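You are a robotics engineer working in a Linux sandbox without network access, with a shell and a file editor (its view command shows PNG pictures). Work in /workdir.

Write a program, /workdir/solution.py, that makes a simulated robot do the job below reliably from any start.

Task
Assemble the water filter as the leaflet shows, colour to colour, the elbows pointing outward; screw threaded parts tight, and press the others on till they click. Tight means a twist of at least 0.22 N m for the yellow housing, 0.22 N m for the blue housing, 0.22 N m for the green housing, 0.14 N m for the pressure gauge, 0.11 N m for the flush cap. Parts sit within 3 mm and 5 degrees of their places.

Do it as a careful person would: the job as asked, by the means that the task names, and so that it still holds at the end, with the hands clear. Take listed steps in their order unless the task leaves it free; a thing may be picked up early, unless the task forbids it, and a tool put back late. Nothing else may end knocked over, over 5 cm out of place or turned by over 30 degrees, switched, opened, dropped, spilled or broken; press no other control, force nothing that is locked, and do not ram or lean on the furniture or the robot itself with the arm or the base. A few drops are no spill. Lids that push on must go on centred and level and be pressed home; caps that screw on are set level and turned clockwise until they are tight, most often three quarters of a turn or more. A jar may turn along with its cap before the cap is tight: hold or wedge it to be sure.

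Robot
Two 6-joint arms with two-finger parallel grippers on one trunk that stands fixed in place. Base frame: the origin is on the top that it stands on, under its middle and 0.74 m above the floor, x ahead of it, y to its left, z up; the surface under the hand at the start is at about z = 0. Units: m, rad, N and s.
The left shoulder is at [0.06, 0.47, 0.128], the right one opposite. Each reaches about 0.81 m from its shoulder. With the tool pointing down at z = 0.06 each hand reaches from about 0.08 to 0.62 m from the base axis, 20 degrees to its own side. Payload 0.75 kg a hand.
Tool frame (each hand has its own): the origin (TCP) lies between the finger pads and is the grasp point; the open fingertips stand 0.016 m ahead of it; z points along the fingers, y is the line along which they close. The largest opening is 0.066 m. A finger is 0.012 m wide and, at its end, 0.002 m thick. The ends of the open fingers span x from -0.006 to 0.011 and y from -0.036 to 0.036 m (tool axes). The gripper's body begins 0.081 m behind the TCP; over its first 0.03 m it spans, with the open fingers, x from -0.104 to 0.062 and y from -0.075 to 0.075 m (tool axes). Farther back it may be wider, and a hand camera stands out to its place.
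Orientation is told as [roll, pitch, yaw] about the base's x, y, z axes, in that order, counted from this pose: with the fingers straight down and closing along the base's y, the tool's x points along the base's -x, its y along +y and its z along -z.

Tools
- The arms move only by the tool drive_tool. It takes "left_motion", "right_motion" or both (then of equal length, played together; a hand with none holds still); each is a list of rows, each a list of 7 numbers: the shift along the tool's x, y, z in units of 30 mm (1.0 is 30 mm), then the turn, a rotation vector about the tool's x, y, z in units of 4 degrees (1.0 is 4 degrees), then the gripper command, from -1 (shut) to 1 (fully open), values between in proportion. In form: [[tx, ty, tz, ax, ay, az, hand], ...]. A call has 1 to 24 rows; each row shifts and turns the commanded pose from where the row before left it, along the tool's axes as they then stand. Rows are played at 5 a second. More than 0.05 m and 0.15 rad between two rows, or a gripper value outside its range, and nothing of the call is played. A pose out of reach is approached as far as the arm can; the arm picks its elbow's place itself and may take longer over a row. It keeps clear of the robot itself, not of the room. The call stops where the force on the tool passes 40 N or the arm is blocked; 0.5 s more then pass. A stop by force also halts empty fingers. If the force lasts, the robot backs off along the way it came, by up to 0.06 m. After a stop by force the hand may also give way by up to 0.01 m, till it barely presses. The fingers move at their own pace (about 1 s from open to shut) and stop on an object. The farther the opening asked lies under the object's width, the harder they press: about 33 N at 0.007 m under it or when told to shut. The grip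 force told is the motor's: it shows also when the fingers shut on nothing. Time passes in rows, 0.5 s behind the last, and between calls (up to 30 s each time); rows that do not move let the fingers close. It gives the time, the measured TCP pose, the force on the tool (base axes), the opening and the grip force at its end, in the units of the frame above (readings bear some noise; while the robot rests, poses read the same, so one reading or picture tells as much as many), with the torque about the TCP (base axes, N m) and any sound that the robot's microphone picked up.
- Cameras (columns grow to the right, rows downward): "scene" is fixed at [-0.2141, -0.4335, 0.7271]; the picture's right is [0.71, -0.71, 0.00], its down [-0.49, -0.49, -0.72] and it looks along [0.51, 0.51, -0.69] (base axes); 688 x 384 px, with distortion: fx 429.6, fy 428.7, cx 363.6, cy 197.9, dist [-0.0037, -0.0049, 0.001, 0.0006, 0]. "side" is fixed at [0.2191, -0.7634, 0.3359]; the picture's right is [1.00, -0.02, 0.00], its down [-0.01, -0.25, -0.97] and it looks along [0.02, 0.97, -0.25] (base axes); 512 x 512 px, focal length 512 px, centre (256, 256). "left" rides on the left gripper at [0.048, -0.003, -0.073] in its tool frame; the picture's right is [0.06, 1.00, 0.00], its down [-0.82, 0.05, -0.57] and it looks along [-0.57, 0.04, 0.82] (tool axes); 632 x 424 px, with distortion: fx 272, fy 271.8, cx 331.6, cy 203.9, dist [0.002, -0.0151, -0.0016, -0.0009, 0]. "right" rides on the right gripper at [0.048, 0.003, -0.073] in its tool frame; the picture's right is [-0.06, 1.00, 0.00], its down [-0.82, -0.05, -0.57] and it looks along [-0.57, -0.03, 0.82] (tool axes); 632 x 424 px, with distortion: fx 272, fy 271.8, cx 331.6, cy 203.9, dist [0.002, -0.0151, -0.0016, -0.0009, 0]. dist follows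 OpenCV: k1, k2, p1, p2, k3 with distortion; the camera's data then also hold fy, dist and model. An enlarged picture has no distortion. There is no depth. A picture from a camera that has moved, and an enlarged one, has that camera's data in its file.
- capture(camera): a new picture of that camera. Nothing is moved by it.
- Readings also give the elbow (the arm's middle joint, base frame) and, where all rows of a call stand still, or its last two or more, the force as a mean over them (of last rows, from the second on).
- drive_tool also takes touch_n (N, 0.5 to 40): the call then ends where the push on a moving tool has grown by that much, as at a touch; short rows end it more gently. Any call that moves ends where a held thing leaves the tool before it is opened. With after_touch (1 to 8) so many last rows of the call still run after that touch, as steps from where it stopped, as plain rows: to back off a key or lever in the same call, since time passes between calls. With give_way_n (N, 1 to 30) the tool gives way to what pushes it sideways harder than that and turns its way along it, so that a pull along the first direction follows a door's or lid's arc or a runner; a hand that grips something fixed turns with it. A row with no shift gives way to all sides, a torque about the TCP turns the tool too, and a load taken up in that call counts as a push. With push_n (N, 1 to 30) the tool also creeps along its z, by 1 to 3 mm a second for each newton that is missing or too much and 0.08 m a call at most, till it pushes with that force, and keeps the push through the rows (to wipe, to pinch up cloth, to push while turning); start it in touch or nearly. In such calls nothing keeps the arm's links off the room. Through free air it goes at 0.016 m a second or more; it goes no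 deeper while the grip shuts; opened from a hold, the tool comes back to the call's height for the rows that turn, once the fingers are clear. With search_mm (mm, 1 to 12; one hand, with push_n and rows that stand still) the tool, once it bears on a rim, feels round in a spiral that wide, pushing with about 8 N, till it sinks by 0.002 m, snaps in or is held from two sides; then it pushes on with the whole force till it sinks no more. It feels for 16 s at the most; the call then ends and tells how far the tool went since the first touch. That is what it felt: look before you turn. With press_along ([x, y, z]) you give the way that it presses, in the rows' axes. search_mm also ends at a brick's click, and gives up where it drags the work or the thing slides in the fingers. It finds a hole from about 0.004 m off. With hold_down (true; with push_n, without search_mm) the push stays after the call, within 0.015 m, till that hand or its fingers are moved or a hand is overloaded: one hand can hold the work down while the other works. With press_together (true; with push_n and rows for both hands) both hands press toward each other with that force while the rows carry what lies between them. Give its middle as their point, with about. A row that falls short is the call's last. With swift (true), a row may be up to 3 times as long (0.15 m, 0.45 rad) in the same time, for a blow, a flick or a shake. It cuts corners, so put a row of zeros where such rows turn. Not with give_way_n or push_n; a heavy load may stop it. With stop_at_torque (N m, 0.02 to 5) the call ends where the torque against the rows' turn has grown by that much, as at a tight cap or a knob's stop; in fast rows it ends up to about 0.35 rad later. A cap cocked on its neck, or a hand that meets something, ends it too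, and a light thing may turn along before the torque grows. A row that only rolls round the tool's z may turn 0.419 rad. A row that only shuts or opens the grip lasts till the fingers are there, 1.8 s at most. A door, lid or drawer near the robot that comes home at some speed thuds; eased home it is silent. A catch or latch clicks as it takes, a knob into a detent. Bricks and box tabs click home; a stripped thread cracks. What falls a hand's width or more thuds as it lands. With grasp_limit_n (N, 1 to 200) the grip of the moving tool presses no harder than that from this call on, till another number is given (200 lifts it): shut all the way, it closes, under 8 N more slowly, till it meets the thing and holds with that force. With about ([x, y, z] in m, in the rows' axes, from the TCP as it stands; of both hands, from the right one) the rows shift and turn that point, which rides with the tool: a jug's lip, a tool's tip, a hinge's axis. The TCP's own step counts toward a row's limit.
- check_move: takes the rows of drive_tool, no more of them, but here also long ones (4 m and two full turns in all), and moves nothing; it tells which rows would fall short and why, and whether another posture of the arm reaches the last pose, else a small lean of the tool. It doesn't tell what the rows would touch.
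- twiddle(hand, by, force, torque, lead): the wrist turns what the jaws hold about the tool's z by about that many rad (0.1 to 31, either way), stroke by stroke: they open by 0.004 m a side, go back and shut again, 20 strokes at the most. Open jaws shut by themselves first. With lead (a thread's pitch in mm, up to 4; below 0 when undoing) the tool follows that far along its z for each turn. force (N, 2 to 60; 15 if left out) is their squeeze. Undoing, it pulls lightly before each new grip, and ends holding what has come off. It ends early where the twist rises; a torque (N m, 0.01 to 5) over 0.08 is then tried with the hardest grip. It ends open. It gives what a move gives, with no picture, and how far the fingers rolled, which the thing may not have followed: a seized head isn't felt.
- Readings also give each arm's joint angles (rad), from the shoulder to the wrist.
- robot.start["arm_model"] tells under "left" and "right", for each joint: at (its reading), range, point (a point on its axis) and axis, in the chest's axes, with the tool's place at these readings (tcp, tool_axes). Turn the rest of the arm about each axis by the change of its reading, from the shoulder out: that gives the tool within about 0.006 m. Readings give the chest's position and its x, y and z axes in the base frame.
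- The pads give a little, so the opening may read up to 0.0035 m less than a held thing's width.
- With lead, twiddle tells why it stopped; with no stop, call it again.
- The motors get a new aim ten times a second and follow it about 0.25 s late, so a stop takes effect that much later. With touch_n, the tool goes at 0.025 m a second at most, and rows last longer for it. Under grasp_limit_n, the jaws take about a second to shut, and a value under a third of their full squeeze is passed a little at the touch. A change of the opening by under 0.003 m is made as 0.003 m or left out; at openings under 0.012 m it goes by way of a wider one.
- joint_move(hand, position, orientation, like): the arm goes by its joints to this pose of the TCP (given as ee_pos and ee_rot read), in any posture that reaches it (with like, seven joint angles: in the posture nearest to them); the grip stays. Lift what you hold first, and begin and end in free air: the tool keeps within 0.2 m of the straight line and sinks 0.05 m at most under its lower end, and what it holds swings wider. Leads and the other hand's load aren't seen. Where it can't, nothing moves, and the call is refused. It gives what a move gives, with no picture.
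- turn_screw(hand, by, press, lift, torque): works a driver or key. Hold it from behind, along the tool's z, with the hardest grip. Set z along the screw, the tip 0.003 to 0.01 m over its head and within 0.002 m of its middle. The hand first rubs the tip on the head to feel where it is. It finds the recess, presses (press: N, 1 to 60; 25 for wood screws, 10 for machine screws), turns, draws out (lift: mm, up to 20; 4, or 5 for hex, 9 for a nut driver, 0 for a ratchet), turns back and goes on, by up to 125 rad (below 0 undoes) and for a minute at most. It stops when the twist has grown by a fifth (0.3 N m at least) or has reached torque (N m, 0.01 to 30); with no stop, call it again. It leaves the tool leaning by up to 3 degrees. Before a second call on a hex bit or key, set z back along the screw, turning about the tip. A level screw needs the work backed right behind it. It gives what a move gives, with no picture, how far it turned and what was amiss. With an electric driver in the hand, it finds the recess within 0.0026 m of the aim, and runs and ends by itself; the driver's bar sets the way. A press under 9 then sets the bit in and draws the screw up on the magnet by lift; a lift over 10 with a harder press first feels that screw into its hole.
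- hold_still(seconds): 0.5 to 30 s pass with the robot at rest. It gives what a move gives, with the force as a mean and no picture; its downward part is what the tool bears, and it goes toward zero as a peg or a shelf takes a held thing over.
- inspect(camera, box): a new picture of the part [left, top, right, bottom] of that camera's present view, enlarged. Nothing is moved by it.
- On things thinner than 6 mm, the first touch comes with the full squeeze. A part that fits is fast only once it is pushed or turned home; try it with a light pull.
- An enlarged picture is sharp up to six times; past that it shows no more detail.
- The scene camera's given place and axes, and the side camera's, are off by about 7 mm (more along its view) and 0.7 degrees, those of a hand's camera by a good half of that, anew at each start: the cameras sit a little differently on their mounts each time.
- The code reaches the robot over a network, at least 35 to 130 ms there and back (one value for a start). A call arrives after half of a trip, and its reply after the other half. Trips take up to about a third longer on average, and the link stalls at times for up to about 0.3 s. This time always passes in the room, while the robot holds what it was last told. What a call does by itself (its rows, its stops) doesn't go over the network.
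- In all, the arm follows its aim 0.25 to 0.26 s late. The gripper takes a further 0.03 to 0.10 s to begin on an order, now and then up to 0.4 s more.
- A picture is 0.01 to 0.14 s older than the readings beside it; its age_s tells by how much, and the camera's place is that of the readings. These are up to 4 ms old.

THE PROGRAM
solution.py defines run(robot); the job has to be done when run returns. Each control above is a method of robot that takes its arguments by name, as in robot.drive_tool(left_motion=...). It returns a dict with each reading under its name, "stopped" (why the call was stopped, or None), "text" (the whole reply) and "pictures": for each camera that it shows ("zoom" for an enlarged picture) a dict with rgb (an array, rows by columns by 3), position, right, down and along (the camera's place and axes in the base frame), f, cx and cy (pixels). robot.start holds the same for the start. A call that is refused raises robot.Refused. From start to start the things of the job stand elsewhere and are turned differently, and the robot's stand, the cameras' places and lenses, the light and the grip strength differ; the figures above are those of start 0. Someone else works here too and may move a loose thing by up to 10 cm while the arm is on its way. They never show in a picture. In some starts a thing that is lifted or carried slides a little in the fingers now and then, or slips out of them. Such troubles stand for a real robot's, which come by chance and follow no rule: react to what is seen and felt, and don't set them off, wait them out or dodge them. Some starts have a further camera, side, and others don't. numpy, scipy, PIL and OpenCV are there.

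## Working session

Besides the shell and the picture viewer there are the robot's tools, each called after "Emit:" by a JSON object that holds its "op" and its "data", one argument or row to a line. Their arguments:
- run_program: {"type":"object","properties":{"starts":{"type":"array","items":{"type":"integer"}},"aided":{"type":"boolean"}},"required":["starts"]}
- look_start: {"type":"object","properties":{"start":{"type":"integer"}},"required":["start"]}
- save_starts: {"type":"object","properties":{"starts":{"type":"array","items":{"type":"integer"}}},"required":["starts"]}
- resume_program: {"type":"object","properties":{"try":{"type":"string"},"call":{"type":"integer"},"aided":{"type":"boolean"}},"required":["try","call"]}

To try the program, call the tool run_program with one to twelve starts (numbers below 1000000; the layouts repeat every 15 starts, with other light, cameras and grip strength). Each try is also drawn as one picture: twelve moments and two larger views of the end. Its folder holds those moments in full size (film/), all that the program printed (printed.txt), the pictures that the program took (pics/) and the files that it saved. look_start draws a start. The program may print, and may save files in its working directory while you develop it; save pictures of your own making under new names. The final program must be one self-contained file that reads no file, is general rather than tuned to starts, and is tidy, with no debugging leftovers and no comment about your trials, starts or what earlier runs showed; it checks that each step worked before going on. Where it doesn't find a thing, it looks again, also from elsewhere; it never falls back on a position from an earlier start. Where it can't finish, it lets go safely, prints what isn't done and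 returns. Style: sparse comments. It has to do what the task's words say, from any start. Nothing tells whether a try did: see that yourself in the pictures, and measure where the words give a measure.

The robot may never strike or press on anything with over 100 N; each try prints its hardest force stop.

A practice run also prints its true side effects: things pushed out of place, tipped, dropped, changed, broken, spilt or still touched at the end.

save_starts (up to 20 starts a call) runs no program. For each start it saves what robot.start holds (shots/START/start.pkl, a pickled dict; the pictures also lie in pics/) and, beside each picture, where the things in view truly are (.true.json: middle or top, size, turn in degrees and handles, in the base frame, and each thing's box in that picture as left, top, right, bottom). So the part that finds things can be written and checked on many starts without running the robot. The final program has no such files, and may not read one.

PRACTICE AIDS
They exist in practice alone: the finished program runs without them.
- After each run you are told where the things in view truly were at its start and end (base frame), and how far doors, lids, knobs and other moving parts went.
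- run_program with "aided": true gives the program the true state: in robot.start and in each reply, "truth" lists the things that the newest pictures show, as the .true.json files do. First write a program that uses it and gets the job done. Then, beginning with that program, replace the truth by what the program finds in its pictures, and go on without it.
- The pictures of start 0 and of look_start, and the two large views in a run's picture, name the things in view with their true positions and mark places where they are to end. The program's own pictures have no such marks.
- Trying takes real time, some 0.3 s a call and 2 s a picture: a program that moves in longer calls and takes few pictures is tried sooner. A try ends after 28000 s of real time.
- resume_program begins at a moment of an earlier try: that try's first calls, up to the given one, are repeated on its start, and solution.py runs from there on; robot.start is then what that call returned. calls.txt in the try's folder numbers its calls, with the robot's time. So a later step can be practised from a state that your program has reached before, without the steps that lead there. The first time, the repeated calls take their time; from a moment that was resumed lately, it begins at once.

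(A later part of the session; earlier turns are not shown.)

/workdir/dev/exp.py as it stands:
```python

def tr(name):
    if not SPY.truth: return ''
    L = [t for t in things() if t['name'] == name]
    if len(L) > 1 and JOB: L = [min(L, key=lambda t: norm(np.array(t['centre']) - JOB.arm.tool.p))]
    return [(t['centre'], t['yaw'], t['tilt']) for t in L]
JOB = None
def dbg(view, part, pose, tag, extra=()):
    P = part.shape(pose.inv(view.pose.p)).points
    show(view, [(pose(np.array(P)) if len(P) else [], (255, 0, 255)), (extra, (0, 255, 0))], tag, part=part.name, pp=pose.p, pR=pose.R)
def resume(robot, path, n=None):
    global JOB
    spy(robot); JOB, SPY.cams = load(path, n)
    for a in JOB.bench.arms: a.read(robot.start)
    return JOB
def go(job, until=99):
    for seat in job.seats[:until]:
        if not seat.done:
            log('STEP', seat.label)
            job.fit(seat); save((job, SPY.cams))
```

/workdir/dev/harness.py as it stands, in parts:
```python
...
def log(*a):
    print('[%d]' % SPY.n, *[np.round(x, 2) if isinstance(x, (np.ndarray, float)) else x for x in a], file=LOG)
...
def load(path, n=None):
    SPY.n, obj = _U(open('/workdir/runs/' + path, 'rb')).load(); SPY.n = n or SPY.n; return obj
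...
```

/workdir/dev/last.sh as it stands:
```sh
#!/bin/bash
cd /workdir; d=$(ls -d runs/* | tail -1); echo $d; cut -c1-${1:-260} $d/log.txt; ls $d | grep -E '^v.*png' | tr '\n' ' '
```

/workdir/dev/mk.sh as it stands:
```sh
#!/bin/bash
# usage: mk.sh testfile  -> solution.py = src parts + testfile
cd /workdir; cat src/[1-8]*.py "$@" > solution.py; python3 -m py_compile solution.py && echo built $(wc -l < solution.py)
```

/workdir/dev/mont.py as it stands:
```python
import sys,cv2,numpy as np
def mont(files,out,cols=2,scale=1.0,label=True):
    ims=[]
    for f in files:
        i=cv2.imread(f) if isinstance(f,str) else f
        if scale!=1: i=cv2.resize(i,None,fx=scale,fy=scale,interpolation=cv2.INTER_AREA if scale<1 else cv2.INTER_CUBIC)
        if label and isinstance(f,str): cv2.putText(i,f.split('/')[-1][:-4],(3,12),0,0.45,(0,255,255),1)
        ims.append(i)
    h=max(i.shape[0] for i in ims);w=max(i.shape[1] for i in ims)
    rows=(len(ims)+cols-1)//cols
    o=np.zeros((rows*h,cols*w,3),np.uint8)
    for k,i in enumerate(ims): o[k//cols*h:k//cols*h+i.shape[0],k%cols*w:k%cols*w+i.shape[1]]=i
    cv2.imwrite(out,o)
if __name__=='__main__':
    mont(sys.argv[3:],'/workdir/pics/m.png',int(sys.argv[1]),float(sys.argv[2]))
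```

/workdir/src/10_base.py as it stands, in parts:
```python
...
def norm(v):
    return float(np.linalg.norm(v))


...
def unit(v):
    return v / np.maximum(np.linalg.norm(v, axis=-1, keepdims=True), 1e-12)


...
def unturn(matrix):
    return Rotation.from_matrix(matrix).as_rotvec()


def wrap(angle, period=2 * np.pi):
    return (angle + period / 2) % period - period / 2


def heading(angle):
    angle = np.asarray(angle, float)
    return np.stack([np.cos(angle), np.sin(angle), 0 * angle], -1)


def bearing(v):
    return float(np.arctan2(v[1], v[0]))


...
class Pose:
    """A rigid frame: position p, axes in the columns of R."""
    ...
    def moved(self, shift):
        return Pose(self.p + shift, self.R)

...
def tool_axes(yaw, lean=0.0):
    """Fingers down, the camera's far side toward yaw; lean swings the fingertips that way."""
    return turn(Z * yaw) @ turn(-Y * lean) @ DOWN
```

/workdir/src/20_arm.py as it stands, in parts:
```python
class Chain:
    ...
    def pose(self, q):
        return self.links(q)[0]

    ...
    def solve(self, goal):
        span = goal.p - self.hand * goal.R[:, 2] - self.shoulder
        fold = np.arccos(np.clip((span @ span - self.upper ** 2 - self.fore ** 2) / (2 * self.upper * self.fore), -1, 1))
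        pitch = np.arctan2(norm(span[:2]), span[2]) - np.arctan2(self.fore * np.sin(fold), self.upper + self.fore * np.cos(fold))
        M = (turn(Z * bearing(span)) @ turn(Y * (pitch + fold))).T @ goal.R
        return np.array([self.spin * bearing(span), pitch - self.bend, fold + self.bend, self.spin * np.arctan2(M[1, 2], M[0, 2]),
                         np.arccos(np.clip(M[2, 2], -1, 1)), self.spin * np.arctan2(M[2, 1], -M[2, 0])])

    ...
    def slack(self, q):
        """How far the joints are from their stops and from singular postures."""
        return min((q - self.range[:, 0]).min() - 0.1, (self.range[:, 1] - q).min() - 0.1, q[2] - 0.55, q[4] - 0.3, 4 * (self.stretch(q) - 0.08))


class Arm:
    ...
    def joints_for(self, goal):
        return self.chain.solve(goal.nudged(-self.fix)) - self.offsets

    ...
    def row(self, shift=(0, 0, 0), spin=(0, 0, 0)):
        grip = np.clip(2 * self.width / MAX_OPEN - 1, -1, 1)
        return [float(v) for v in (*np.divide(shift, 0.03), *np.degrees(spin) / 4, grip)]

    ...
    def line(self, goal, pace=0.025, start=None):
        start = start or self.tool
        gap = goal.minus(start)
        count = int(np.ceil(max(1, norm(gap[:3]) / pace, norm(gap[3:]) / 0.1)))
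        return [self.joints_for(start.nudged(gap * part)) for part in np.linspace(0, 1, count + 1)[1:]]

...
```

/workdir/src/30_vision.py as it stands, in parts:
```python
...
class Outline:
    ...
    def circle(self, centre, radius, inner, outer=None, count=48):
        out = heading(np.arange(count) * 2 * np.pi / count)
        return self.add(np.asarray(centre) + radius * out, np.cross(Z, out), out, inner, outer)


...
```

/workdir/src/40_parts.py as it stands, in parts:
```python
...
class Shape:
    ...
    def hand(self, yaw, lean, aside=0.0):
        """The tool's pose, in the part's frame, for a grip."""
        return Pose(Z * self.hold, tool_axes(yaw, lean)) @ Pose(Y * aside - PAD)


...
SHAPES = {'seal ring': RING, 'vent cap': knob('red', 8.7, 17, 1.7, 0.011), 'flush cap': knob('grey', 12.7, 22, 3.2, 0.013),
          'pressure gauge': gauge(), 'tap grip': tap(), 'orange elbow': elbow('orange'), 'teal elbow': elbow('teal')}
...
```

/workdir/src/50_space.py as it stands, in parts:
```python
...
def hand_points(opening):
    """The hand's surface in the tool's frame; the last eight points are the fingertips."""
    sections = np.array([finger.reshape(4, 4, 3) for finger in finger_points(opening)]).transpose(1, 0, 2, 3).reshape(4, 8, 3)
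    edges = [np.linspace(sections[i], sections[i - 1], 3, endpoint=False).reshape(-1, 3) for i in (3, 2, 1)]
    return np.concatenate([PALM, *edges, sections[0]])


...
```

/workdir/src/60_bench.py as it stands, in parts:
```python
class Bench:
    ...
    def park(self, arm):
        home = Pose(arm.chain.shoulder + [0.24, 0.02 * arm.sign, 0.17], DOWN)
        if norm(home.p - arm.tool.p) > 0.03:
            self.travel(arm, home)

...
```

```bash
cd /workdir; dev/last.sh 170
```

```text
runs/028_start6
[428] STEP vent cap on the blue housing
[428]    direct 1.05 [(np.float64(0.04), 'left', 0), (np.float64(0.27), 'left', 0.15), (np.float64(0.89), 'left', 0.3), (np.float64(0.89), 'right', 0.3)]
[428]    plan 1.05 right 0.3 [312.59  42.52 156.02]
[431]    see [ 1.54  3.1  -0.66 -0.    0.   -0.  ] 51 0.71
[432]       lower [1.38 0.17 1.65] [-2.13 -5.04  1.38 -2.75 -4.21  3.41]
[433]    see [ 0.13 -0.33  0.02  0.    0.   -0.  ] 36 0.52
[434]       lower [ 1.38 -0.17  1.96] [-2.82 -5.51 -0.27 -2.74  0.94  0.77]
[435]       lower [-0.11  0.22 -0.15] [ 1.94 -1.04  3.41 -3.84 -7.2   8.05]
[436]    shut 17.0 [-0.43  0.   -0.34  0.   -2.5   0.  ]
[438]    in hand [-0.02  0.17 -0.21  0.06  0.5  -0.  ] 16 0.48
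[440]    in hand [-0.01  0.    0.06 -0.02 -0.27  0.  ] 18 0.56
[440]    fix [ 0.67  0.12 -0.25  0.6   0.69 -0.01] 95 0.78
[442]    in hand [ 0.1   0.05 -0.19 -0.06  1.05 -0.  ] 20 0.61
[442]    fix [-0.63 -0.04 -0.53  0.34 -0.43  0.01] 70 0.74
[443]       lower [-0.94  0.36 -0.79] [ 0.59  0.45  1.59  3.04 -0.82  3.4 ]
[444]       lower [ 0.84 -0.2   1.36] [ 0.89  0.75 -5.59 -6.23  4.02 -1.62]
[445]       lower [ 0.48 -0.55 -0.7 ] [-0.76 -2.92  7.57 -1.05 -5.65 -2.7 ]
[446]    touch [0.15 0.56 5.5 ] [ 7.8 16.8  3.7] [([0.312, 0.04, 0.171], -75.0, 0)]
[447]    push 4 0 0 [-0.27  0.46 -0.31] [0.97 0.66 4.23] 
[448]    push 9 0 0 [-0.19  0.41 -0.38] [ 3.47  4.48 11.12] 
[449]    push 14 0 0 [-0.21  0.33 -0.47] [ 4.37  6.49 14.47] 
[450]    push 19 0 0 [-0.37  0.2  -0.63] [ 6.12  9.44 18.96] 
[451]     drive_tool  heard: snap
[451]    push 24 0 0 [-0.78 -0.61 -2.36] [ 8.8  15.31 23.43] snap
[455]    see [-0.36  0.69 -0.7  -0.   -0.    0.  ] 72 1.0
[455]    END vent cap on the blue housing True [-0.36  0.69 -0.7 ] [([0.312, 0.04, 0.165], -75.0, 0)]
[455] saved
[455] STEP vent cap on the green housing
[455]    direct 0.07 [(np.float64(0.04), 'right', 0), (np.float64(0.27), 'right', 0.15), (np.float64(0.89), 'right', 0.3), (np.float64(0.89), 'left', 0.3)]
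[455]    plan 0.07 right 0 [312.92 -49.48 156.02]
[457]    see [0.81 2.71 1.78 0.   0.   0.  ] 42 0.58
[458]       lower [-0.55 -1.83 -0.17] [-2.52 -4.74  8.23 -1.09 -5.26  1.05]
[459]    see [ 0.02  0.02 -0.93 -0.   -0.   -0.  ] 30 0.42
[460]       lower [-0.72 -2.4   0.2 ] [-3.46 -7.35 10.83 -1.02 -6.33 -1.97]
[461]       lower [ 0.18  0.09 -0.51] [-0.59  3.99 -4.21  1.14  4.59  1.37]
[462]    shut 17.0 [0.03 0.   0.2  0.   4.44 0.  ]
[464]    in hand [ 0.24 -0.06  0.28 -0.06 -0.35 -0.  ] 16 0.5
[466]    in hand [-1.77  0.48  2.81  0.52 -3.38  0.  ] 17 0.52
[466]    fix [-0.01 -0.55  0.23 -0.01  0.35 -0.  ] 71 0.8
[468]    in hand [-0.01 -0.09 -0.06  0.5   0.28  0.  ] 17 0.52
[468]    fix [-0.22 -0.32  0.74 -0.42  0.15  0.  ] 54 0.73
[469]       lower [-0.62  0.69  1.09] [ 0.95  0.7  -4.78  1.9   3.19  1.43]
[470]       lower [ 0.34 -0.39 -0.03] [-1.75  2.27 -3.64  1.61  4.34 -2.33]
[471]    touch [-0.14  0.37  4.36] [ 7.2 13.   4.1] [([0.312, -0.052, 0.171], -75.0, 0)]
[472]    push 4 0 0 [-0.2   0.32 -0.12] [3.72 5.96 8.04] 
[473]    push 9 0 0 [-0.24  0.29 -0.22] [-1.33 -2.84  9.95] 
[474]     drive_tool  heard: snap
[474]    push 14 0 0 [ 0.04  0.34 -1.33] [-0.71 -2.44 14.31] snap
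[478]    see [-1.31 -1.8   4.41  0.   -0.   -0.  ] 44 0.61
[478]    END vent cap on the green housing True [-1.31 -1.8   4.41] [([0.312, -0.052, 0.165], -75.0, 0)]
[478] saved
[478] STEP flush cap
[478]    direct 6.34 [(2.82, 'left', 0.3), (2.82, 'right', 0.3), (2.82, 'left', 0.45), (2.82, 'right', 0.45)]
[478]    plan 6.34 left 0.45 [240.81 -19.73  36.02]
[483]    see [-0.69  0.58 -0.69  0.    0.   -0.  ] 84 0.85
[484]     drive_tool  left hand out of reach, approached as far as the arm can: row 1 (row 1: the arm would meet the robot's body; short by 0.012 m and 0.035 rad)
[484]       lower [ -2.69  -0.43 -34.28] [   4.76  101.33   57.86   10.53 -163.04  -34.25]
[485]     drive_tool  left hand out of reach, approached as far as the arm can: row 1 (row 1: the arm would meet the robot's body; short by 0.023 m and 0.017 rad)
[485]       lower [ -2.69  -0.43 -34.28] [   4.76  101.33   57.86   10.53 -163.04  -34.25]
[486]     drive_tool  left hand out of reach, approached as far as the arm can: row 2 (row 2: the arm would meet the robot's body; short by 0.003 m and 0.0 rad)
[486]       lower [  1.44  -0.6  -52.24] [  -9.35  146.87   85.47   17.15 -254.98  -43.34]
[487]     drive_tool  left hand out of reach, approached as far as the arm can: row 1 (row 1: the arm would meet the robot's body; short by 0.038 m and 0.017 rad)
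[487]       lower [  1.6   -0.51 -52.43] [ -12.35  149.16   84.99   18.37 -255.04  -46.53]
[488]     drive_tool  left hand out of reach, approached as far as the arm can: row 1 (row 1: the arm would meet the robot's body; short by 0.038 m and 0.017 rad)
[488]       lower [  1.89  -0.32 -53.53] [ -13.62  152.91   86.23   17.95 -259.81  -48.32]
[489]     drive_tool  left hand out of reach, approached as far as the arm can: row 1 (row 1: the arm would meet the robot's body; short by 0.04 m and 0.017 rad)
[489]       lower [  1.89  -0.32 -53.53] [ -13.62  152.91   86.23   17.95 -259.81  -48.32]
[490]    see [-0.12 -0.47 -0.01  0.    0.    0.  ] 91 0.95
[491]     drive_tool  left hand out of reach, approached as far as the arm can: row 1 (row 1: the arm would meet the robot's body; short by 0.039 m and 0.017 rad)
[491]       lower [  1.77  -0.8  -53.55] [ -11.33  152.98   86.21   19.03 -260.06  -46.73]
[492]     drive_tool  left hand out of reach, approached as far as the arm can: row 1 (row 1: the arm would meet the robot's body; short by 0.038 m and 0.035 rad)
[492]       lower [  1.77  -0.8  -53.55] [ -11.33  152.98   86.21   19.03 -260.06  -46.73]
[493]     drive_tool  left hand out of reach, approached as far as the arm can: row 1 (row 1: the arm would meet the robot's body; short by 0.04 m and 0.035 rad)
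[493]       lower [  1.77  -0.8  -53.65] [ -11.33  153.25   86.39   19.05 -260.5   -46.8 ]
[494]     drive_tool  left hand out of reach, approached as far as the arm can: row 1 (row 1: the arm would meet the robot's body; short by 0.04 m and 0.035 rad)
[494]       lower [  1.77  -0.8  -53.65] [ -11.33  153.25   86.39   19.05 -260.5   -46.8 ]
[495]     drive_tool  left hand out of reach, approached as far as the arm can: row 1 (row 1: the arm would meet the robot's body; short by 0.037 m and 0.035 rad)
[495]       lower [  1.28  -1.01 -54.85] [  -9.8   154.93   89.9    19.89 -265.81  -46.37]
[496]     drive_tool  left hand out of reach, approached as far as the arm can: row 4 (row 4: the arm would meet the robot's body; short by 0.009 m and 0.0 rad)
[496]       lower [ -1.96   1.01 -75.95] [ -14.92  199.14  138.99   19.37 -350.02  -47.78]
[497]    shut 0.0 [31.95  0.   68.63  0.   12.4  -0.  ]
v0431_see.png v0433_see.png v0438_hand.png v0440_hand.png v0442_hand.png v0455_see.png v0457_see.png v0459_see.png v0464_hand.png v0466_hand.png v0468_hand.png v0478_see.png v0483_see.png v0490_see.png 
```

```bash
cd /workdir; ls runs/028_start6/film; python3 dev/mont.py 2 1 $(ls runs/028_start6/film/* | tail -3) runs/028_start6/v0483_see.png
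```

```text
00_523s.png
01_551s.png
02_581s.png
03_581s.png
04_614s.png
05_648s.png
06_686s.png
07_724s.png
08_763s.png
09_763s.png
10_804s.png
11_809s.png
```

View /workdir/pics/m.png

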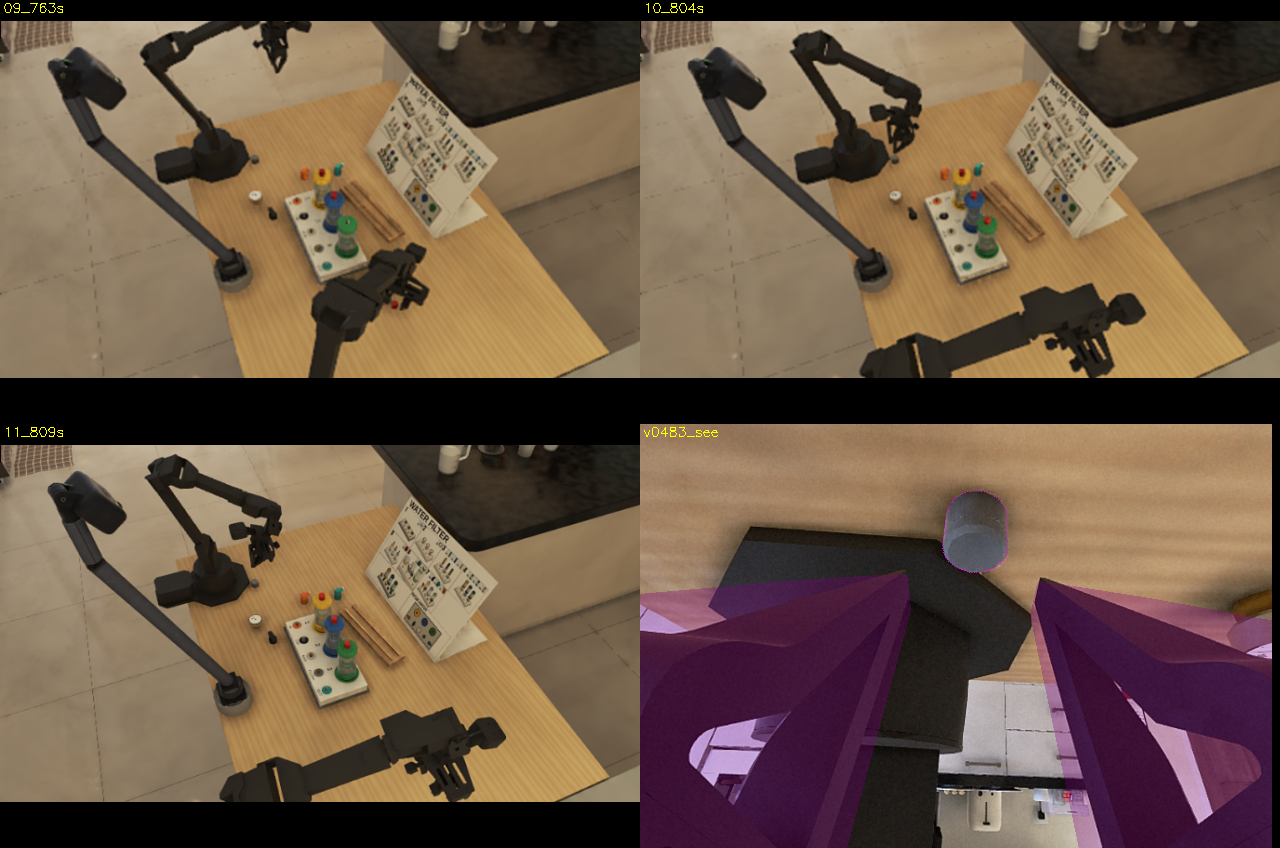

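```bash
cd /workdir; cat > dev/e5.py <<'E'
def run(robot):
    job = resume(robot, '028_start6/state_478.pkl'); b = job.bench
    arm = b.arms[0]; b.park(b.arms[1])
    P = Pose([.175, .412, 0]); sh = SHAPES['flush cap']
    out = []
    import time
    for lean in (0, .3, .45):
        for yaw in np.arange(12) * np.pi / 6:
            tool = P @ sh.hand(yaw, lean)
            q = arm.joints_for(tool)
            if arm.chain.slack(q) < -0.1: log(lean, yaw, 'slack', arm.chain.slack(q)); continue
            rows, last = [], arm.chain.pose(arm.aim)
            for up in (.1, .06, .04, .03, .02, .01, 0):
                p = arm.chain.pose(arm.joints_for(tool.moved(Z * up))); step = last.inv @ p; last = p
                rows.append(arm.row(step.p, unturn(step.R)))
            t = time.time()
            r = robot.check_move(left_motion=rows)
            log(lean, yaw, round(time.time() - t, 2), {k: v for k, v in r.items() if k not in ('pictures', 'truth')})
E
dev/mk.sh dev/harness.py dev/exp.py dev/e5.py
```

```text
built 1300
```

Emit:
{"op": "resume_program", "data": {
  "try": "028_start6",
  "call": 478
}}

```text
start 6: the program ran to its end; ended at 790 s after 33 calls; force stops 0; side effects: none; picture: runs/029_start6/film.png
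truly, at the start (base frame, m): seal ring middle [0.422, 0.154, 0.029], turned -77.0 degrees; seal ring middle [0.442, 0.068, 0.029], turned -77.0 degrees; seal ring middle [0.461, -0.018, 0.029], turned -77.0 degrees; yellow cartridge middle [0.403, 0.361, 0.05], turned -109.0 degrees; yellow housing middle [0.545, -0.158, 0.063], turned -74.0 degrees; vent cap middle [0.154, -0.083, 0.009], turned -65.0 degrees; blue cartridge middle [0.264, 0.342, 0.05], turned -124.0 degrees; blue housing middle [0.454, -0.214, 0.063], turned -113.0 degrees; vent cap middle [0.368, -0.246, 0.009], turned -98.0 degrees; green cartridge middle [0.484, 0.233, 0.05], turned -83.0 degrees; green housing middle [0.337, -0.183, 0.063], turned -62.0 degrees; vent cap middle [0.24, -0.167, 0.009], turned -70.0 degrees; orange elbow middle [0.307, 0.28, 0.019], turned -157.0 degrees; teal elbow middle [0.413, 0.257, 0.019], turned 25.0 degrees; tap grip middle [0.16, 0.16, 0.015], turned 11.0 degrees; pressure gauge middle [0.131, 0.238, 0.016], turned -120.0 degrees
truly, at the end (base frame, m): seal ring middle [0.312, 0.132, 0.038], turned -140.0 degrees; seal ring middle [0.311, 0.041, 0.038], turned -155.0 degrees; seal ring middle [0.313, -0.052, 0.038], turned -26.0 degrees; yellow cartridge middle [0.312, 0.132, 0.087], turned -150.0 degrees; yellow housing middle [0.312, 0.132, 0.103], turned 157.0 degrees; vent cap middle [0.312, 0.132, 0.165], turned -42.0 degrees; blue cartridge middle [0.312, 0.04, 0.086], turned -150.0 degrees; blue housing middle [0.312, 0.04, 0.103], turned 91.0 degrees; vent cap middle [0.312, -0.052, 0.165], turned -75.0 degrees; green cartridge middle [0.312, -0.052, 0.086], turned -150.0 degrees; green housing middle [0.312, -0.052, 0.103], turned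 103.0 degrees; vent cap middle [0.312, 0.04, 0.165], turned -75.0 degrees; orange elbow middle [0.307, 0.28, 0.019], turned -157.0 degrees; teal elbow middle [0.413, 0.257, 0.019], turned 25.0 degrees; tap grip middle [0.16, 0.16, 0.015], turned 11.0 degrees; pressure gauge middle [0.131, 0.238, 0.016], turned -120.0 degrees
```

```bash
cd /workdir; dev/last.sh 420
```

```text
runs/029_start6
[479] 0 0.0 0.12 {'stopped': None, 'text': "left hand would fall short: row 2, 3, 4, 5, 6, 7 (row 2: the arm would meet the robot's body; short by 0.022 m and 0.0 rad; no clear posture reaches the last pose from here)", 'left hand would fall short': "row 2, 3, 4, 5, 6, 7 (row 2: the arm would meet the robot's body; short by 0.022 m and 0.0 rad; no clear posture reaches the last pose from here)"}
[479] 0 0.52 0.12 {'stopped': None, 'text': "left hand would fall short: row 2, 3, 4, 5, 6, 7 (row 2: the arm would meet the robot's body; short by 0.022 m and 0.0 rad; no clear posture reaches the last pose from here)", 'left hand would fall short': "row 2, 3, 4, 5, 6, 7 (row 2: the arm would meet the robot's body; short by 0.022 m and 0.0 rad; no clear posture reaches the last pose from here)"}
[479] 0 1.05 0.14 {'stopped': None, 'text': "left hand would fall short: row 2, 3, 4, 5, 6, 7 (row 2: the arm would meet the robot's body; short by 0.023 m and 0.0 rad; no clear posture reaches the last pose from here)", 'left hand would fall short': "row 2, 3, 4, 5, 6, 7 (row 2: the arm would meet the robot's body; short by 0.023 m and 0.0 rad; no clear posture reaches the last pose from here)"}
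[479] 0 1.57 0.13 {'stopped': None, 'text': "left hand would fall short: row 2, 3, 4, 5, 6, 7 (row 2: the arm would meet the robot's body; short by 0.021 m and 0.0 rad; no clear posture reaches the last pose from here)", 'left hand would fall short': "row 2, 3, 4, 5, 6, 7 (row 2: the arm would meet the robot's body; short by 0.021 m and 0.0 rad; no clear posture reaches the last pose from here)"}
[479] 0 2.09 0.15 {'stopped': None, 'text': "left hand would fall short: row 2, 3, 4, 5, 6, 7 (row 2: the arm would meet the robot's body; short by 0.011 m and 0.0 rad; no clear posture reaches the last pose from here)", 'left hand would fall short': "row 2, 3, 4, 5, 6, 7 (row 2: the arm would meet the robot's body; short by 0.011 m and 0.0 rad; no clear posture reaches the last pose from here)"}
[479] 0 2.62 slack -0.16
[479] 0 3.14 0.15 {'stopped': None, 'text': "left hand would fall short: row 2, 3, 4, 5, 6, 7 (row 2: the arm would meet the robot's body; short by 0.011 m and 0.0 rad; no clear posture reaches the last pose from here)", 'left hand would fall short': "row 2, 3, 4, 5, 6, 7 (row 2: the arm would meet the robot's body; short by 0.011 m and 0.0 rad; no clear posture reaches the last pose from here)"}
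[479] 0 3.67 0.15 {'stopped': None, 'text': "left hand would fall short: row 2, 3, 4, 5, 6, 7 (row 2: the arm would meet the robot's body; short by 0.021 m and 0.0 rad; no clear posture reaches the last pose from here)", 'left hand would fall short': "row 2, 3, 4, 5, 6, 7 (row 2: the arm would meet the robot's body; short by 0.021 m and 0.0 rad; no clear posture reaches the last pose from here)"}
[479] 0 4.19 0.13 {'stopped': None, 'text': "left hand would fall short: row 2, 3, 4, 5, 6, 7 (row 2: the arm would meet the robot's body; short by 0.021 m and 0.0 rad; no clear posture reaches the last pose from here)", 'left hand would fall short': "row 2, 3, 4, 5, 6, 7 (row 2: the arm would meet the robot's body; short by 0.021 m and 0.0 rad; no clear posture reaches the last pose from here)"}
[479] 0 4.71 0.13 {'stopped': None, 'text': "left hand would fall short: row 2, 3, 4, 5, 6, 7 (row 2: the arm would meet the robot's body; short by 0.021 m and 0.0 rad; no clear posture reaches the last pose from here)", 'left hand would fall short': "row 2, 3, 4, 5, 6, 7 (row 2: the arm would meet the robot's body; short by 0.021 m and 0.0 rad; no clear posture reaches the last pose from here)"}
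[479] 0 5.24 0.13 {'stopped': None, 'text': "left hand would fall short: row 2, 3, 4, 5, 6, 7 (row 2: the arm would meet the robot's body; short by 0.021 m and 0.0 rad; no clear posture reaches the last pose from here)", 'left hand would fall short': "row 2, 3, 4, 5, 6, 7 (row 2: the arm would meet the robot's body; short by 0.021 m and 0.0 rad; no clear posture reaches the last pose from here)"}
[479] 0 5.76 0.11 {'stopped': None, 'text': "left hand would fall short: row 3, 4, 5, 6, 7 (row 3: the arm would meet the robot's body; short by 0.006 m and 0.0 rad; no clear posture reaches the last pose from here; it does with the tool turned by [0.122, 0.227, 0.0] rad about the base axes)", 'left hand would fall short': "row 3, 4, 5, 6, 7 (row 3: the arm would meet the robot's body; short by 0.006 m and 0.0 rad; n
[479] 0.3 0.0 0.13 {'stopped': None, 'text': "left hand would fall short: row 2, 3, 4, 5, 6, 7 (row 2: the arm would meet the robot's body; short by 0.027 m and 0.0 rad; no clear posture reaches the last pose from here)", 'left hand would fall short': "row 2, 3, 4, 5, 6, 7 (row 2: the arm would meet the robot's body; short by 0.027 m and 0.0 rad; no clear posture reaches the last pose from here)"}
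[479] 0.3 0.52 0.13 {'stopped': None, 'text': "left hand would fall short: row 2, 3, 4, 5, 6, 7 (row 2: the arm would meet the robot's body; short by 0.027 m and 0.0 rad; no clear posture reaches the last pose from here)", 'left hand would fall short': "row 2, 3, 4, 5, 6, 7 (row 2: the arm would meet the robot's body; short by 0.027 m and 0.0 rad; no clear posture reaches the last pose from here)"}
[479] 0.3 1.05 0.13 {'stopped': None, 'text': "left hand would fall short: row 2, 3, 4, 5, 6, 7 (row 2: the arm would meet the robot's body; short by 0.026 m and 0.0 rad; no clear posture reaches the last pose from here)", 'left hand would fall short': "row 2, 3, 4, 5, 6, 7 (row 2: the arm would meet the robot's body; short by 0.026 m and 0.0 rad; no clear posture reaches the last pose from here)"}
[479] 0.3 1.57 0.13 {'stopped': None, 'text': "left hand would fall short: row 2, 3, 4, 5, 6, 7 (row 2: the arm would meet the robot's body; short by 0.025 m and 0.0 rad; no clear posture reaches the last pose from here)", 'left hand would fall short': "row 2, 3, 4, 5, 6, 7 (row 2: the arm would meet the robot's body; short by 0.025 m and 0.0 rad; no clear posture reaches the last pose from here)"}
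[479] 0.3 2.09 0.15 {'stopped': None, 'text': "left hand would fall short: row 2, 3, 4, 5, 6, 7 (row 2: the arm would meet the robot's body; short by 0.02 m and 0.0 rad; no clear posture reaches the last pose from here; it does with the tool turned by [0.105, 0.506, 0.105] rad about the base axes)", 'left hand would fall short': "row 2, 3, 4, 5, 6, 7 (row 2: the arm would meet the robot's body; short by 0.02 m and 0.
[479] 0.3 2.62 slack -0.19
[479] 0.3 3.14 0.13 {'stopped': None, 'text': "left hand would fall short: row 3, 4, 5, 6, 7 (row 3: the arm would meet the robot's body; short by 0.017 m and 0.0 rad; no clear posture reaches the last pose from here; it does with the tool turned by [-0.017, 0.262, 0.0] rad about the base axes)", 'left hand would fall short': "row 3, 4, 5, 6, 7 (row 3: the arm would meet the robot's body; short by 0.017 m and 0.0 rad
[479] 0.3 3.67 0.14 {'stopped': None, 'text': "left hand would fall short: row 2, 3, 4, 5, 6, 7 (row 2: the arm would meet the robot's body; short by 0.02 m and 0.0 rad; no clear posture reaches the last pose from here)", 'left hand would fall short': "row 2, 3, 4, 5, 6, 7 (row 2: the arm would meet the robot's body; short by 0.02 m and 0.0 rad; no clear posture reaches the last pose from here)"}
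[479] 0.3 4.19 0.14 {'stopped': None, 'text': "left hand would fall short: row 2, 3, 4, 5, 6, 7 (row 2: the arm would meet the robot's body; short by 0.023 m and 0.0 rad; no clear posture reaches the last pose from here)", 'left hand would fall short': "row 2, 3, 4, 5, 6, 7 (row 2: the arm would meet the robot's body; short by 0.023 m and 0.0 rad; no clear posture reaches the last pose from here)"}
[479] 0.3 4.71 0.14 {'stopped': None, 'text': "left hand would fall short: row 2, 3, 4, 5, 6, 7 (row 2: the arm would meet the robot's body; short by 0.022 m and 0.0 rad; no clear posture reaches the last pose from here)", 'left hand would fall short': "row 2, 3, 4, 5, 6, 7 (row 2: the arm would meet the robot's body; short by 0.022 m and 0.0 rad; no clear posture reaches the last pose from here)"}
[479] 0.3 5.24 0.13 {'stopped': None, 'text': "left hand would fall short: row 2, 3, 4, 5, 6, 7 (row 2: the arm would meet the robot's body; short by 0.016 m and 0.0 rad; no clear posture reaches the last pose from here)", 'left hand would fall short': "row 2, 3, 4, 5, 6, 7 (row 2: the arm would meet the robot's body; short by 0.016 m and 0.0 rad; no clear posture reaches the last pose from here)"}
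[479] 0.3 5.76 0.12 {'stopped': None, 'text': "left hand would fall short: row 2, 3, 4, 5, 6, 7 (row 2: the arm would meet the robot's body; short by 0.004 m and 0.0 rad; no clear posture reaches the last pose from here)", 'left hand would fall short': "row 2, 3, 4, 5, 6, 7 (row 2: the arm would meet the robot's body; short by 0.004 m and 0.0 rad; no clear posture reaches the last pose from here)"}
[479] 0.45 0.0 0.12 {'stopped': None, 'text': "left hand would fall short: row 2, 3, 4, 5, 6, 7 (row 2: the arm would meet the robot's body; short by 0.03 m and 0.0 rad; no clear posture reaches the last pose from here)", 'left hand would fall short': "row 2, 3, 4, 5, 6, 7 (row 2: the arm would meet the robot's body; short by 0.03 m and 0.0 rad; no clear posture reaches the last pose from here)"}
[479] 0.45 0.52 0.12 {'stopped': None, 'text': "left hand would fall short: row 2, 3, 4, 5, 6, 7 (row 2: the arm would meet the robot's body; short by 0.029 m and 0.0 rad; no clear posture reaches the last pose from here)", 'left hand would fall short': "row 2, 3, 4, 5, 6, 7 (row 2: the arm would meet the robot's body; short by 0.029 m and 0.0 rad; no clear posture reaches the last pose from here)"}
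[479] 0.45 1.05 0.12 {'stopped': None, 'text': "left hand would fall short: row 2, 3, 4, 5, 6, 7 (row 2: the arm would meet the robot's body; short by 0.027 m and 0.0 rad; no clear posture reaches the last pose from here)", 'left hand would fall short': "row 2, 3, 4, 5, 6, 7 (row 2: the arm would meet the robot's body; short by 0.027 m and 0.0 rad; no clear posture reaches the last pose from here)"}
[479] 0.45 1.57 0.13 {'stopped': None, 'text': "left hand would fall short: row 2, 3, 4, 5, 6, 7 (row 2: the arm would meet the robot's body; short by 0.027 m and 0.0 rad; no clear posture reaches the last pose from here)", 'left hand would fall short': "row 2, 3, 4, 5, 6, 7 (row 2: the arm would meet the robot's body; short by 0.027 m and 0.0 rad; no clear posture reaches the last pose from here)"}
[479] 0.45 2.09 0.13 {'stopped': None, 'text': "left hand would fall short: row 2, 3, 4, 5, 6, 7 (row 2: the arm would meet the robot's body; short by 0.02 m and 0.0 rad; no clear posture reaches the last pose from here; it does with the tool turned by [0.052, 0.244, 0.07] rad about the base axes)", 'left hand would fall short': "row 2, 3, 4, 5, 6, 7 (row 2: the arm would meet the robot's body; short by 0.02 m and 0.
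[479] 0.45 2.62 slack -0.2
[479] 0.45 3.14 0.1 {'stopped': None, 'text': 'every row is in reach', 'every row is in reach': ''}
[479] 0.45 3.67 0.14 {'stopped': None, 'text': "left hand would fall short: row 2, 3, 4, 5, 6, 7 (row 2: the arm would meet the robot's body; short by 0.019 m and 0.0 rad; no clear posture reaches the last pose from here)", 'left hand would fall short': "row 2, 3, 4, 5, 6, 7 (row 2: the arm would meet the robot's body; short by 0.019 m and 0.0 rad; no clear posture reaches the last pose from here)"}
[479] 0.45 4.19 0.14 {'stopped': None, 'text': "left hand would fall short: row 2, 3, 4, 5, 6, 7 (row 2: the arm would meet the robot's body; short by 0.023 m and 0.0 rad; no clear posture reaches the last pose from here)", 'left hand would fall short': "row 2, 3, 4, 5, 6, 7 (row 2: the arm would meet the robot's body; short by 0.023 m and 0.0 rad; no clear posture reaches the last pose from here)"}
[479] 0.45 4.71 0.12 {'stopped': None, 'text': "left hand would fall short: row 2, 3, 4, 5, 6, 7 (row 2: the arm would meet the robot's body; short by 0.023 m and 0.0 rad; no clear posture reaches the last pose from here)", 'left hand would fall short': "row 2, 3, 4, 5, 6, 7 (row 2: the arm would meet the robot's body; short by 0.023 m and 0.0 rad; no clear posture reaches the last pose from here)"}
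[479] 0.45 5.24 0.13 {'stopped': None, 'text': "left hand would fall short: row 2, 3, 4, 5, 6, 7 (row 2: the arm would meet the robot's body; short by 0.014 m and 0.0 rad; no clear posture reaches the last pose from here)", 'left hand would fall short': "row 2, 3, 4, 5, 6, 7 (row 2: the arm would meet the robot's body; short by 0.014 m and 0.0 rad; no clear posture reaches the last pose from here)"}
[479] 0.45 5.76 slack -0.17
```

```bash
cd /workdir; cat > dev/e5.py <<'E'
import re
def run(robot):
    job = resume(robot, '028_start6/state_478.pkl'); b = job.bench
    arm = b.arms[0]; b.park(b.arms[1]); ch = arm.chain
    rng = np.random.default_rng(0); out = []
    here = ch.pose(arm.aim)
    while len(out) < 2600:
        mast = len(out) >= 2000
        lean, yaw = rng.choice([0, 0, .15, .3, .45, .6, .8]), rng.uniform(-np.pi, np.pi)
        if mast:
            a = rng.uniform(-0.3, 1.8); c = np.zeros(3)
        else:
            a = rng.uniform(-2.0, 0.6); c = ch.shoulder * [1, 1, 0]
        R = tool_axes(a + yaw, lean)
        if rng.random() < .6 or mast:
            z = rng.choice([.02, .02, .04, .07, .1, .14, .2, .28])
            A, B = Pose(c + heading(a) * .28 + Z * z, R), Pose(c + heading(a) * .03 + Z * z, R)
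        else:
            r = rng.uniform(.08, .19)
            A, B = Pose(c + heading(a) * r + Z * .25, R), Pose(c + heading(a) * r + Z * .01, R)
        qa = ch.solve(A)
        if ch.slack(qa) < 0: continue
        rows, last = [], here
        for p in [ch.pose(q) for q in np.linspace(arm.aim, ch.solve(Pose(A.p * [1, 1, 0] + Z * max(.22, A.p[2]), R)), 5)[1:]] + [A, B]:
            step = last.inv @ p; last = p
            rows.append(arm.row(step.p, unturn(step.R)))
        try: t = robot.check_move(left_motion=rows)['text']
        except robot.Refused as e: continue
        out.append((A.p, B.p, R, t))
    pickle.dump((out, ch.shoulder), open('probe.pkl', 'wb'))
E
dev/mk.sh dev/harness.py dev/exp.py dev/e5.py
```

```text
built 1312
```

Emit:
{"op": "resume_program", "data": {
  "try": "028_start6",
  "call": 478
}}

```text
start 6: the program ran to its end; ended at 988 s after 2601 calls; force stops 0; side effects: none; picture: runs/030_start6/film.png
truly, at the start (base frame, m): seal ring middle [0.422, 0.154, 0.029], turned -77.0 degrees; seal ring middle [0.442, 0.068, 0.029], turned -77.0 degrees; seal ring middle [0.461, -0.018, 0.029], turned -77.0 degrees; yellow cartridge middle [0.403, 0.361, 0.05], turned -109.0 degrees; yellow housing middle [0.545, -0.158, 0.063], turned -74.0 degrees; vent cap middle [0.154, -0.083, 0.009], turned -65.0 degrees; blue cartridge middle [0.264, 0.342, 0.05], turned -124.0 degrees; blue housing middle [0.454, -0.214, 0.063], turned -113.0 degrees; vent cap middle [0.368, -0.246, 0.009], turned -98.0 degrees; green cartridge middle [0.484, 0.233, 0.05], turned -83.0 degrees; green housing middle [0.337, -0.183, 0.063], turned -62.0 degrees; vent cap middle [0.24, -0.167, 0.009], turned -70.0 degrees; orange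 elbow middle [0.307, 0.28, 0.019], turned -157.0 degrees; teal elbow middle [0.413, 0.257, 0.019], turned 25.0 degrees; tap grip middle [0.16, 0.16, 0.015], turned 11.0 degrees; pressure gauge middle [0.131, 0.238, 0.016], turned -120.0 degrees
truly, at the end (base frame, m): seal ring middle [0.312, 0.132, 0.038], turned -140.0 degrees; seal ring middle [0.311, 0.041, 0.038], turned -155.0 degrees; seal ring middle [0.313, -0.052, 0.038], turned -26.0 degrees; yellow cartridge middle [0.312, 0.132, 0.087], turned -150.0 degrees; yellow housing middle [0.312, 0.132, 0.103], turned 157.0 degrees; vent cap middle [0.312, 0.132, 0.165], turned -42.0 degrees; blue cartridge middle [0.312, 0.04, 0.086], turned -150.0 degrees; blue housing middle [0.312, 0.04, 0.103], turned 91.0 degrees; vent cap middle [0.312, -0.052, 0.165], turned -75.0 degrees; green cartridge middle [0.312, -0.052, 0.086], turned -150.0 degrees; green housing middle [0.312, -0.052, 0.103], turned 103.0 degrees; vent cap middle [0.312, 0.04, 0.165], turned -75.0 degrees; orange elbow middle [0.307, 0.28, 0.019], turned -157.0 degrees; teal elbow middle [0.413, 0.257, 0.019], turned 25.0 degrees; tap grip middle [0.16, 0.16, 0.015], turned 11.0 degrees; pressure gauge middle [0.131, 0.238, 0.016], turned -120.0 degrees
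```

```bash
cd /workdir; cat dev/lib.py | head -40; python3 - <<'E'
import pickle,re,collections,glob
out,sh=pickle.load(open(sorted(glob.glob('/workdir/runs/*/probe.pkl'))[-1],'rb'))
c=collections.Counter(re.sub(r'[-\d.]+(?= (m|rad))','#',re.sub(r';\s*(no clear|it does|another).*','',t))[:110] for *_,t in out)
for k,v in c.most_common(14): print(v,k)
E
```

```text
import glob,pickle,json,sys,time
for f in sorted(glob.glob('/workdir/src/[1-8]*.py')): exec(compile(open(f).read(),f,'exec'))
np.set_printoptions(suppress=True,linewidth=200,precision=4)
from mont import mont
class Fake:
    def __init__(s,start): s.start=start
def show(view,items=(),scale=1,box=None):
    im=np.clip(view.image*215,0,255).astype(np.uint8)[...,::-1].copy()
    im[view.hidden>.5]=im[view.hidden>.5]*.6+np.array([60,0,60])
    if scale!=1: im=cv2.resize(im,None,fx=scale,fy=scale,interpolation=cv2.INTER_CUBIC)
    for P,col in items:
        if len(P):
            for u in view.project(np.array(P)):
                u=((u+.5)*scale).astype(int)
                if 0<=u[0]<im.shape[1] and 0<=u[1]<im.shape[0]: im[u[1],u[0]]=col; cv2.circle(im,(int(u[0]),int(u[1])),1 if scale>1.4 else 0,col,-1)
    if box is not None: b=(np.array(box)*scale).astype(int);im=im[b[1]:b[3],b[0]:b[2]]
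    return im
2086 left hand would fall short: row 6 (row 6: the arm would meet the robot's body; short by # m and # rad
384 every row is in reach
87 left hand would fall short: row 6 (row 6: joint 5 at its end (1 is at the shoulder); short by # m and # rad
14 left hand would fall short: row 6 (row 6: the arm can't take that pose from this posture; short by # m and # r
14 left hand would fall short: row 6 (row 6: joint 6 at its end (1 is at the shoulder); short by # m and # rad
6 left hand would fall short: row 5, 6 (row 5: the arm would meet the robot's body; short by # m and # rad
2 left hand would fall short: row 6 (row 6: joint 1 at its end (1 is at the shoulder); short by # m and # rad
2 left hand would fall short: row 3, 4, 5, 6 (row 3: joint 5 at its end (1 is at the shoulder); short by # m and
2 left hand would fall short: row 3, 4, 6 (row 3: joint 5 at its end (1 is at the shoulder); short by # m and # 
1 left hand would fall short: row 6 (row 6: joint 1, 5 at its end (1 is at the shoulder); short by # m and # rad
1 left hand would fall short: row 5, 6 (row 5: joint 3 at its end (1 is at the shoulder); short by # m and # rad
1 left hand would fall short: row 4, 6 (row 4: joint 5 at its end (1 is at the shoulder); short by # m and # rad
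```

```bash
cd /workdir; cat > dev/sc1.py <<'E'
import sys; sys.path.insert(0,'/workdir/dev')
from lib import *
import re
out,sh=pickle.load(open(sorted(glob.glob('/workdir/runs/*/probe.pkl'))[-1],'rb'))
D=[]
for i,(A,B,R,t) in enumerate(out):
    m=re.match(r"left hand would fall short: row 6 \(row 6: the arm would meet the robot's body; short by ([\d.]+) m and ([\d.]+)",t)
    if m: D.append((i>=2000,B+unit(A-B)*float(m[1]),R,abs(A[2]-B[2])>.01,float(m[2])))
if __name__=='__main__':
    im=np.full((900,1200,3),255,np.uint8)
    for mast,p,R,vert,ang in D:
        lean=np.arccos(-R[2,2])
        if lean>.05: continue
        c=np.zeros(3) if mast else sh*[1,1,0]
        rel=wrap(bearing(-R[:,0])-bearing(p-c))
        col=cv2.cvtColor(np.uint8([[[abs(rel)/np.pi*120,255,220]]]),cv2.COLOR_HSV2BGR)[0,0].tolist()
        cv2.circle(im,(int(norm((p-c)[:2])*2000)+600*mast,int(600-p[2]*2000)),3,col,-1 if not vert else 1)
        if p[2]<.045 and not mast: cv2.circle(im,(int(200+(p-c)[0]*1000),int(680-(p-c)[1]*1000)),2,col,-1)
    for k in range(0,7):
        for o in (0,600): cv2.line(im,(o+k*100,0),(o+k*100,600),(200,200,200))
        cv2.line(im,(0,k*100),(1200,k*100),(200,200,200))
    cv2.circle(im,(200,680),3,(0,0,0)); cv2.circle(im,(200,680),150,(200,200,200))
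    cv2.imwrite('/workdir/pics/m.png',im); print(len(D),max(d[4] for d in D))
E
python3 dev/sc1.py
```

```text
2086 0.0
```

View /workdir/pics/m.png

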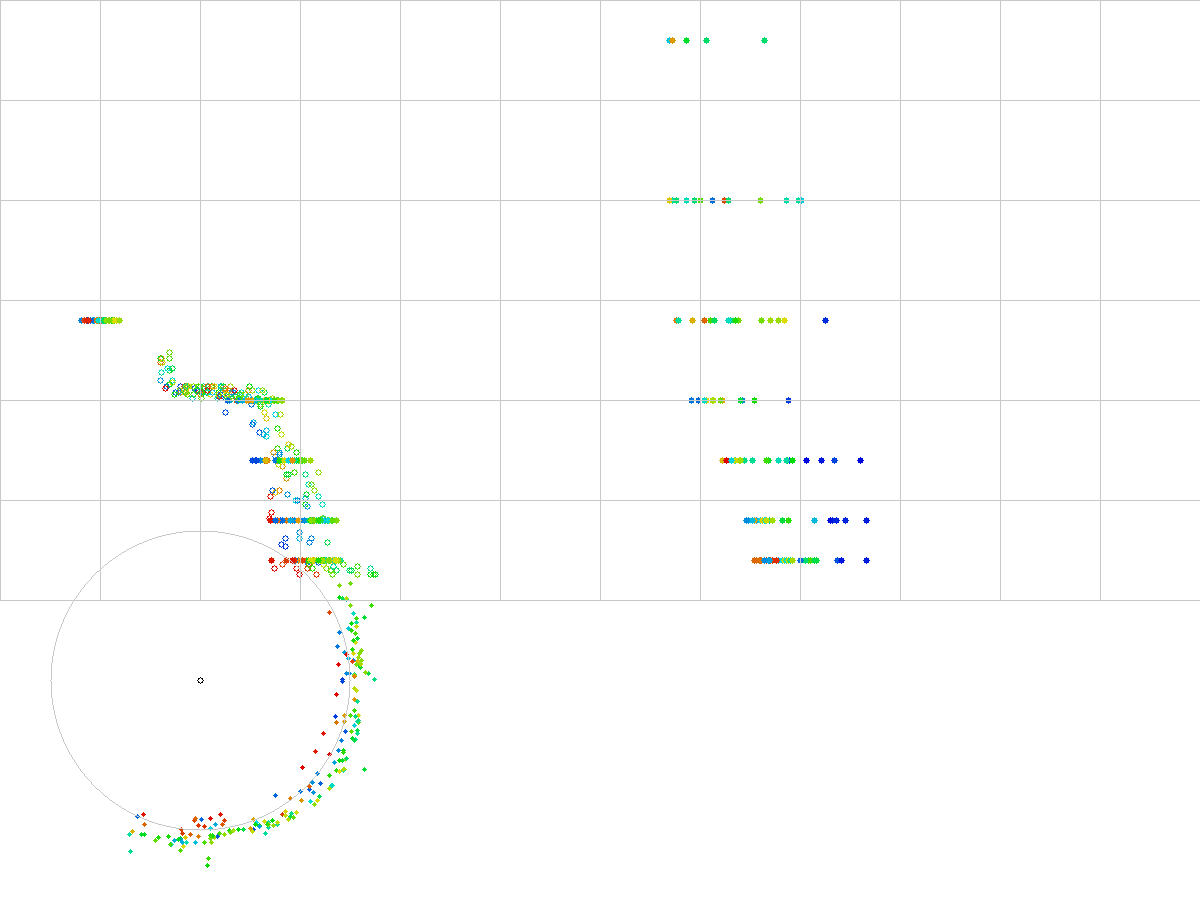

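```bash
cd /workdir; cat > dev/sc2.py <<'E'
import sys; sys.path.insert(0,'/workdir/dev')
from sc1 import *
from scipy.optimize import least_squares
HP=hand_points(0.0374)
c=sh*[1,1,0]
B=[d for d in D if not d[0] and d[1][2]<.135]
W=np.array([Pose(p,R)(HP)-c for _,p,R,_,_ in B])
def box(P,cx,hx,hy,top,r,m):
    x=np.abs(P[...,0]-cx)-hx; y=np.abs(P[...,1])-hy; z=P[...,2]-top
    side=np.hypot(np.maximum(x,0),np.maximum(y,0))+np.minimum(np.maximum(x,y),0)-r
    return np.hypot(np.maximum(side,0),np.maximum(z,0))+np.minimum(np.maximum(side,z),0)-m
def rep(name,f,x0,W=W):
    s=least_squares(f,x0,loss='soft_l1',f_scale=.002); r=f(s.x)
    print(name,s.x*1000,'pct',np.percentile(r*1000,[1,5,25,50,75,95,99]).round(1)); return s.x,r
x,r=rep('cyl',lambda x:box(W,0,0,0,x[0],x[1],x[2]).min(1),[.06,.1,.02])
x,r=rep('box',lambda x:box(W,*x).min(1),[0,.02,.02,.06,.08,.02])
x,r=rep('2box',lambda x:np.minimum(box(W,*x[:6]),box(W,*x[6:])).min(1),[0,.02,.02,.06,.07,.02,0,.02,.02,0.0,.1,.02])
i=np.argsort(r)
for k in list(i[:6])+list(i[-8:]):
    _,p,R,v,_=B[k]; j=np.minimum(box(W[k],*x[:6]),box(W[k],*x[6:])).argmin()
    print(round(r[k]*1000,1),(p-c).round(3),'lean',np.arccos(-R[2,2]).round(2),'rel',round(wrap(bearing(R[:,1])-np.pi/2-bearing(p-c)),2),v,HP[j])
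M=[d for d in D if d[0]]
WM=np.array([Pose(p,R)(HP) for _,p,R,_,_ in M])
x,r=rep('mast',lambda x:box(WM,0,0,0,x[0],x[1],x[2]).min(1),[.06,.04,.02])
def f(x):
    Q=WM.copy(); Q[...,0]+=x[4]*Q[...,2]
    return np.minimum(box(WM,0,0,0,x[0],x[1],x[2]),box(Q,x[5],0,0,1,x[3],0)).min(1)
x,r=rep('mast2',f,[.06,.04,.02,.04,.3,0])
E
python3 dev/sc2.py
```

```text
cyl [ 199.3812  221.1672 -110.8527] pct [-10.7  -7.1  -2.8  -0.    2.8   6.6  16.2]
box [ -6.8294  23.1399  16.1848 115.8627 117.4163 -27.3806] pct [-9.6 -6.1 -2.3 -0.   2.4  6.4 16.2]
2box [  -6.298    23.2627   16.1746  127.8788  127.8018  -39.3006   30.9591 -361.939    13.4042  -18.17    467.0352   21.012 ] pct [-8.9 -5.5 -2.  -0.1  1.9  5.9 16.1]
-13.4 [ 0.052 -0.203  0.04 ] lean 0.8 rel -0.26 False [ 0.062 -0.02  -0.097]
-13.3 [ 0.116 -0.142  0.02 ] lean 0.45 rel 0.44 False [ 0.062  0.02  -0.074]
-13.2 [ 0.004 -0.117  0.02 ] lean 0.8 rel -2.61 False [-0.0065 -0.0217  0.0165]
-12.8 [ 0.085 -0.15   0.02 ] lean 0.3 rel 0.53 False [ 0.062  0.02  -0.074]
-11.3 [ 0.003 -0.12   0.02 ] lean 0.8 rel -2.45 False [-0.0065 -0.0217  0.0165]
-10.9 [ 0.074 -0.199  0.04 ] lean 0.8 rel -0.31 False [ 0.062 -0.02  -0.097]
19.1 [0.082 0.012 0.125] lean 0.15 rel -1.43 True [0.0065 0.0187 0.0165]
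19.1 [0.082 0.002 0.125] lean 0.15 rel -1.72 True [0.0065 0.0187 0.0165]
20.7 [-0.005 -0.087  0.127] lean 0.3 rel -1.3 True [0.0065 0.0187 0.0165]
21.1 [ 0.088 -0.061  0.127] lean 0.6 rel 1.12 True [0.0065 0.0187 0.0165]
21.1 [-0.024 -0.079  0.127] lean 0.15 rel -2.13 True [0.0065 0.0187 0.0165]
24.1 [ 0.092 -0.014  0.13 ] lean 0.6 rel 1.47 True [0.0065 0.0187 0.0165]
27.1 [0.095 0.015 0.133] lean 0.6 rel -0.92 True [0.0065 0.0187 0.0165]
30.1 [ 0.063 -0.132  0.132] lean 0.8 rel -0.76 True [ 0.0065 -0.0217  0.0165]
mast [268.2616  56.836  -40.9681] pct [-14.2 -12.4  -8.   -0.2  12.7  25.9  37. ]
mast2 [  28.4495 -107.654   150.4871   16.7475  326.2935   28.4463] pct [-12.1  -9.3  -3.2   0.    2.9   6.    9.6]
```

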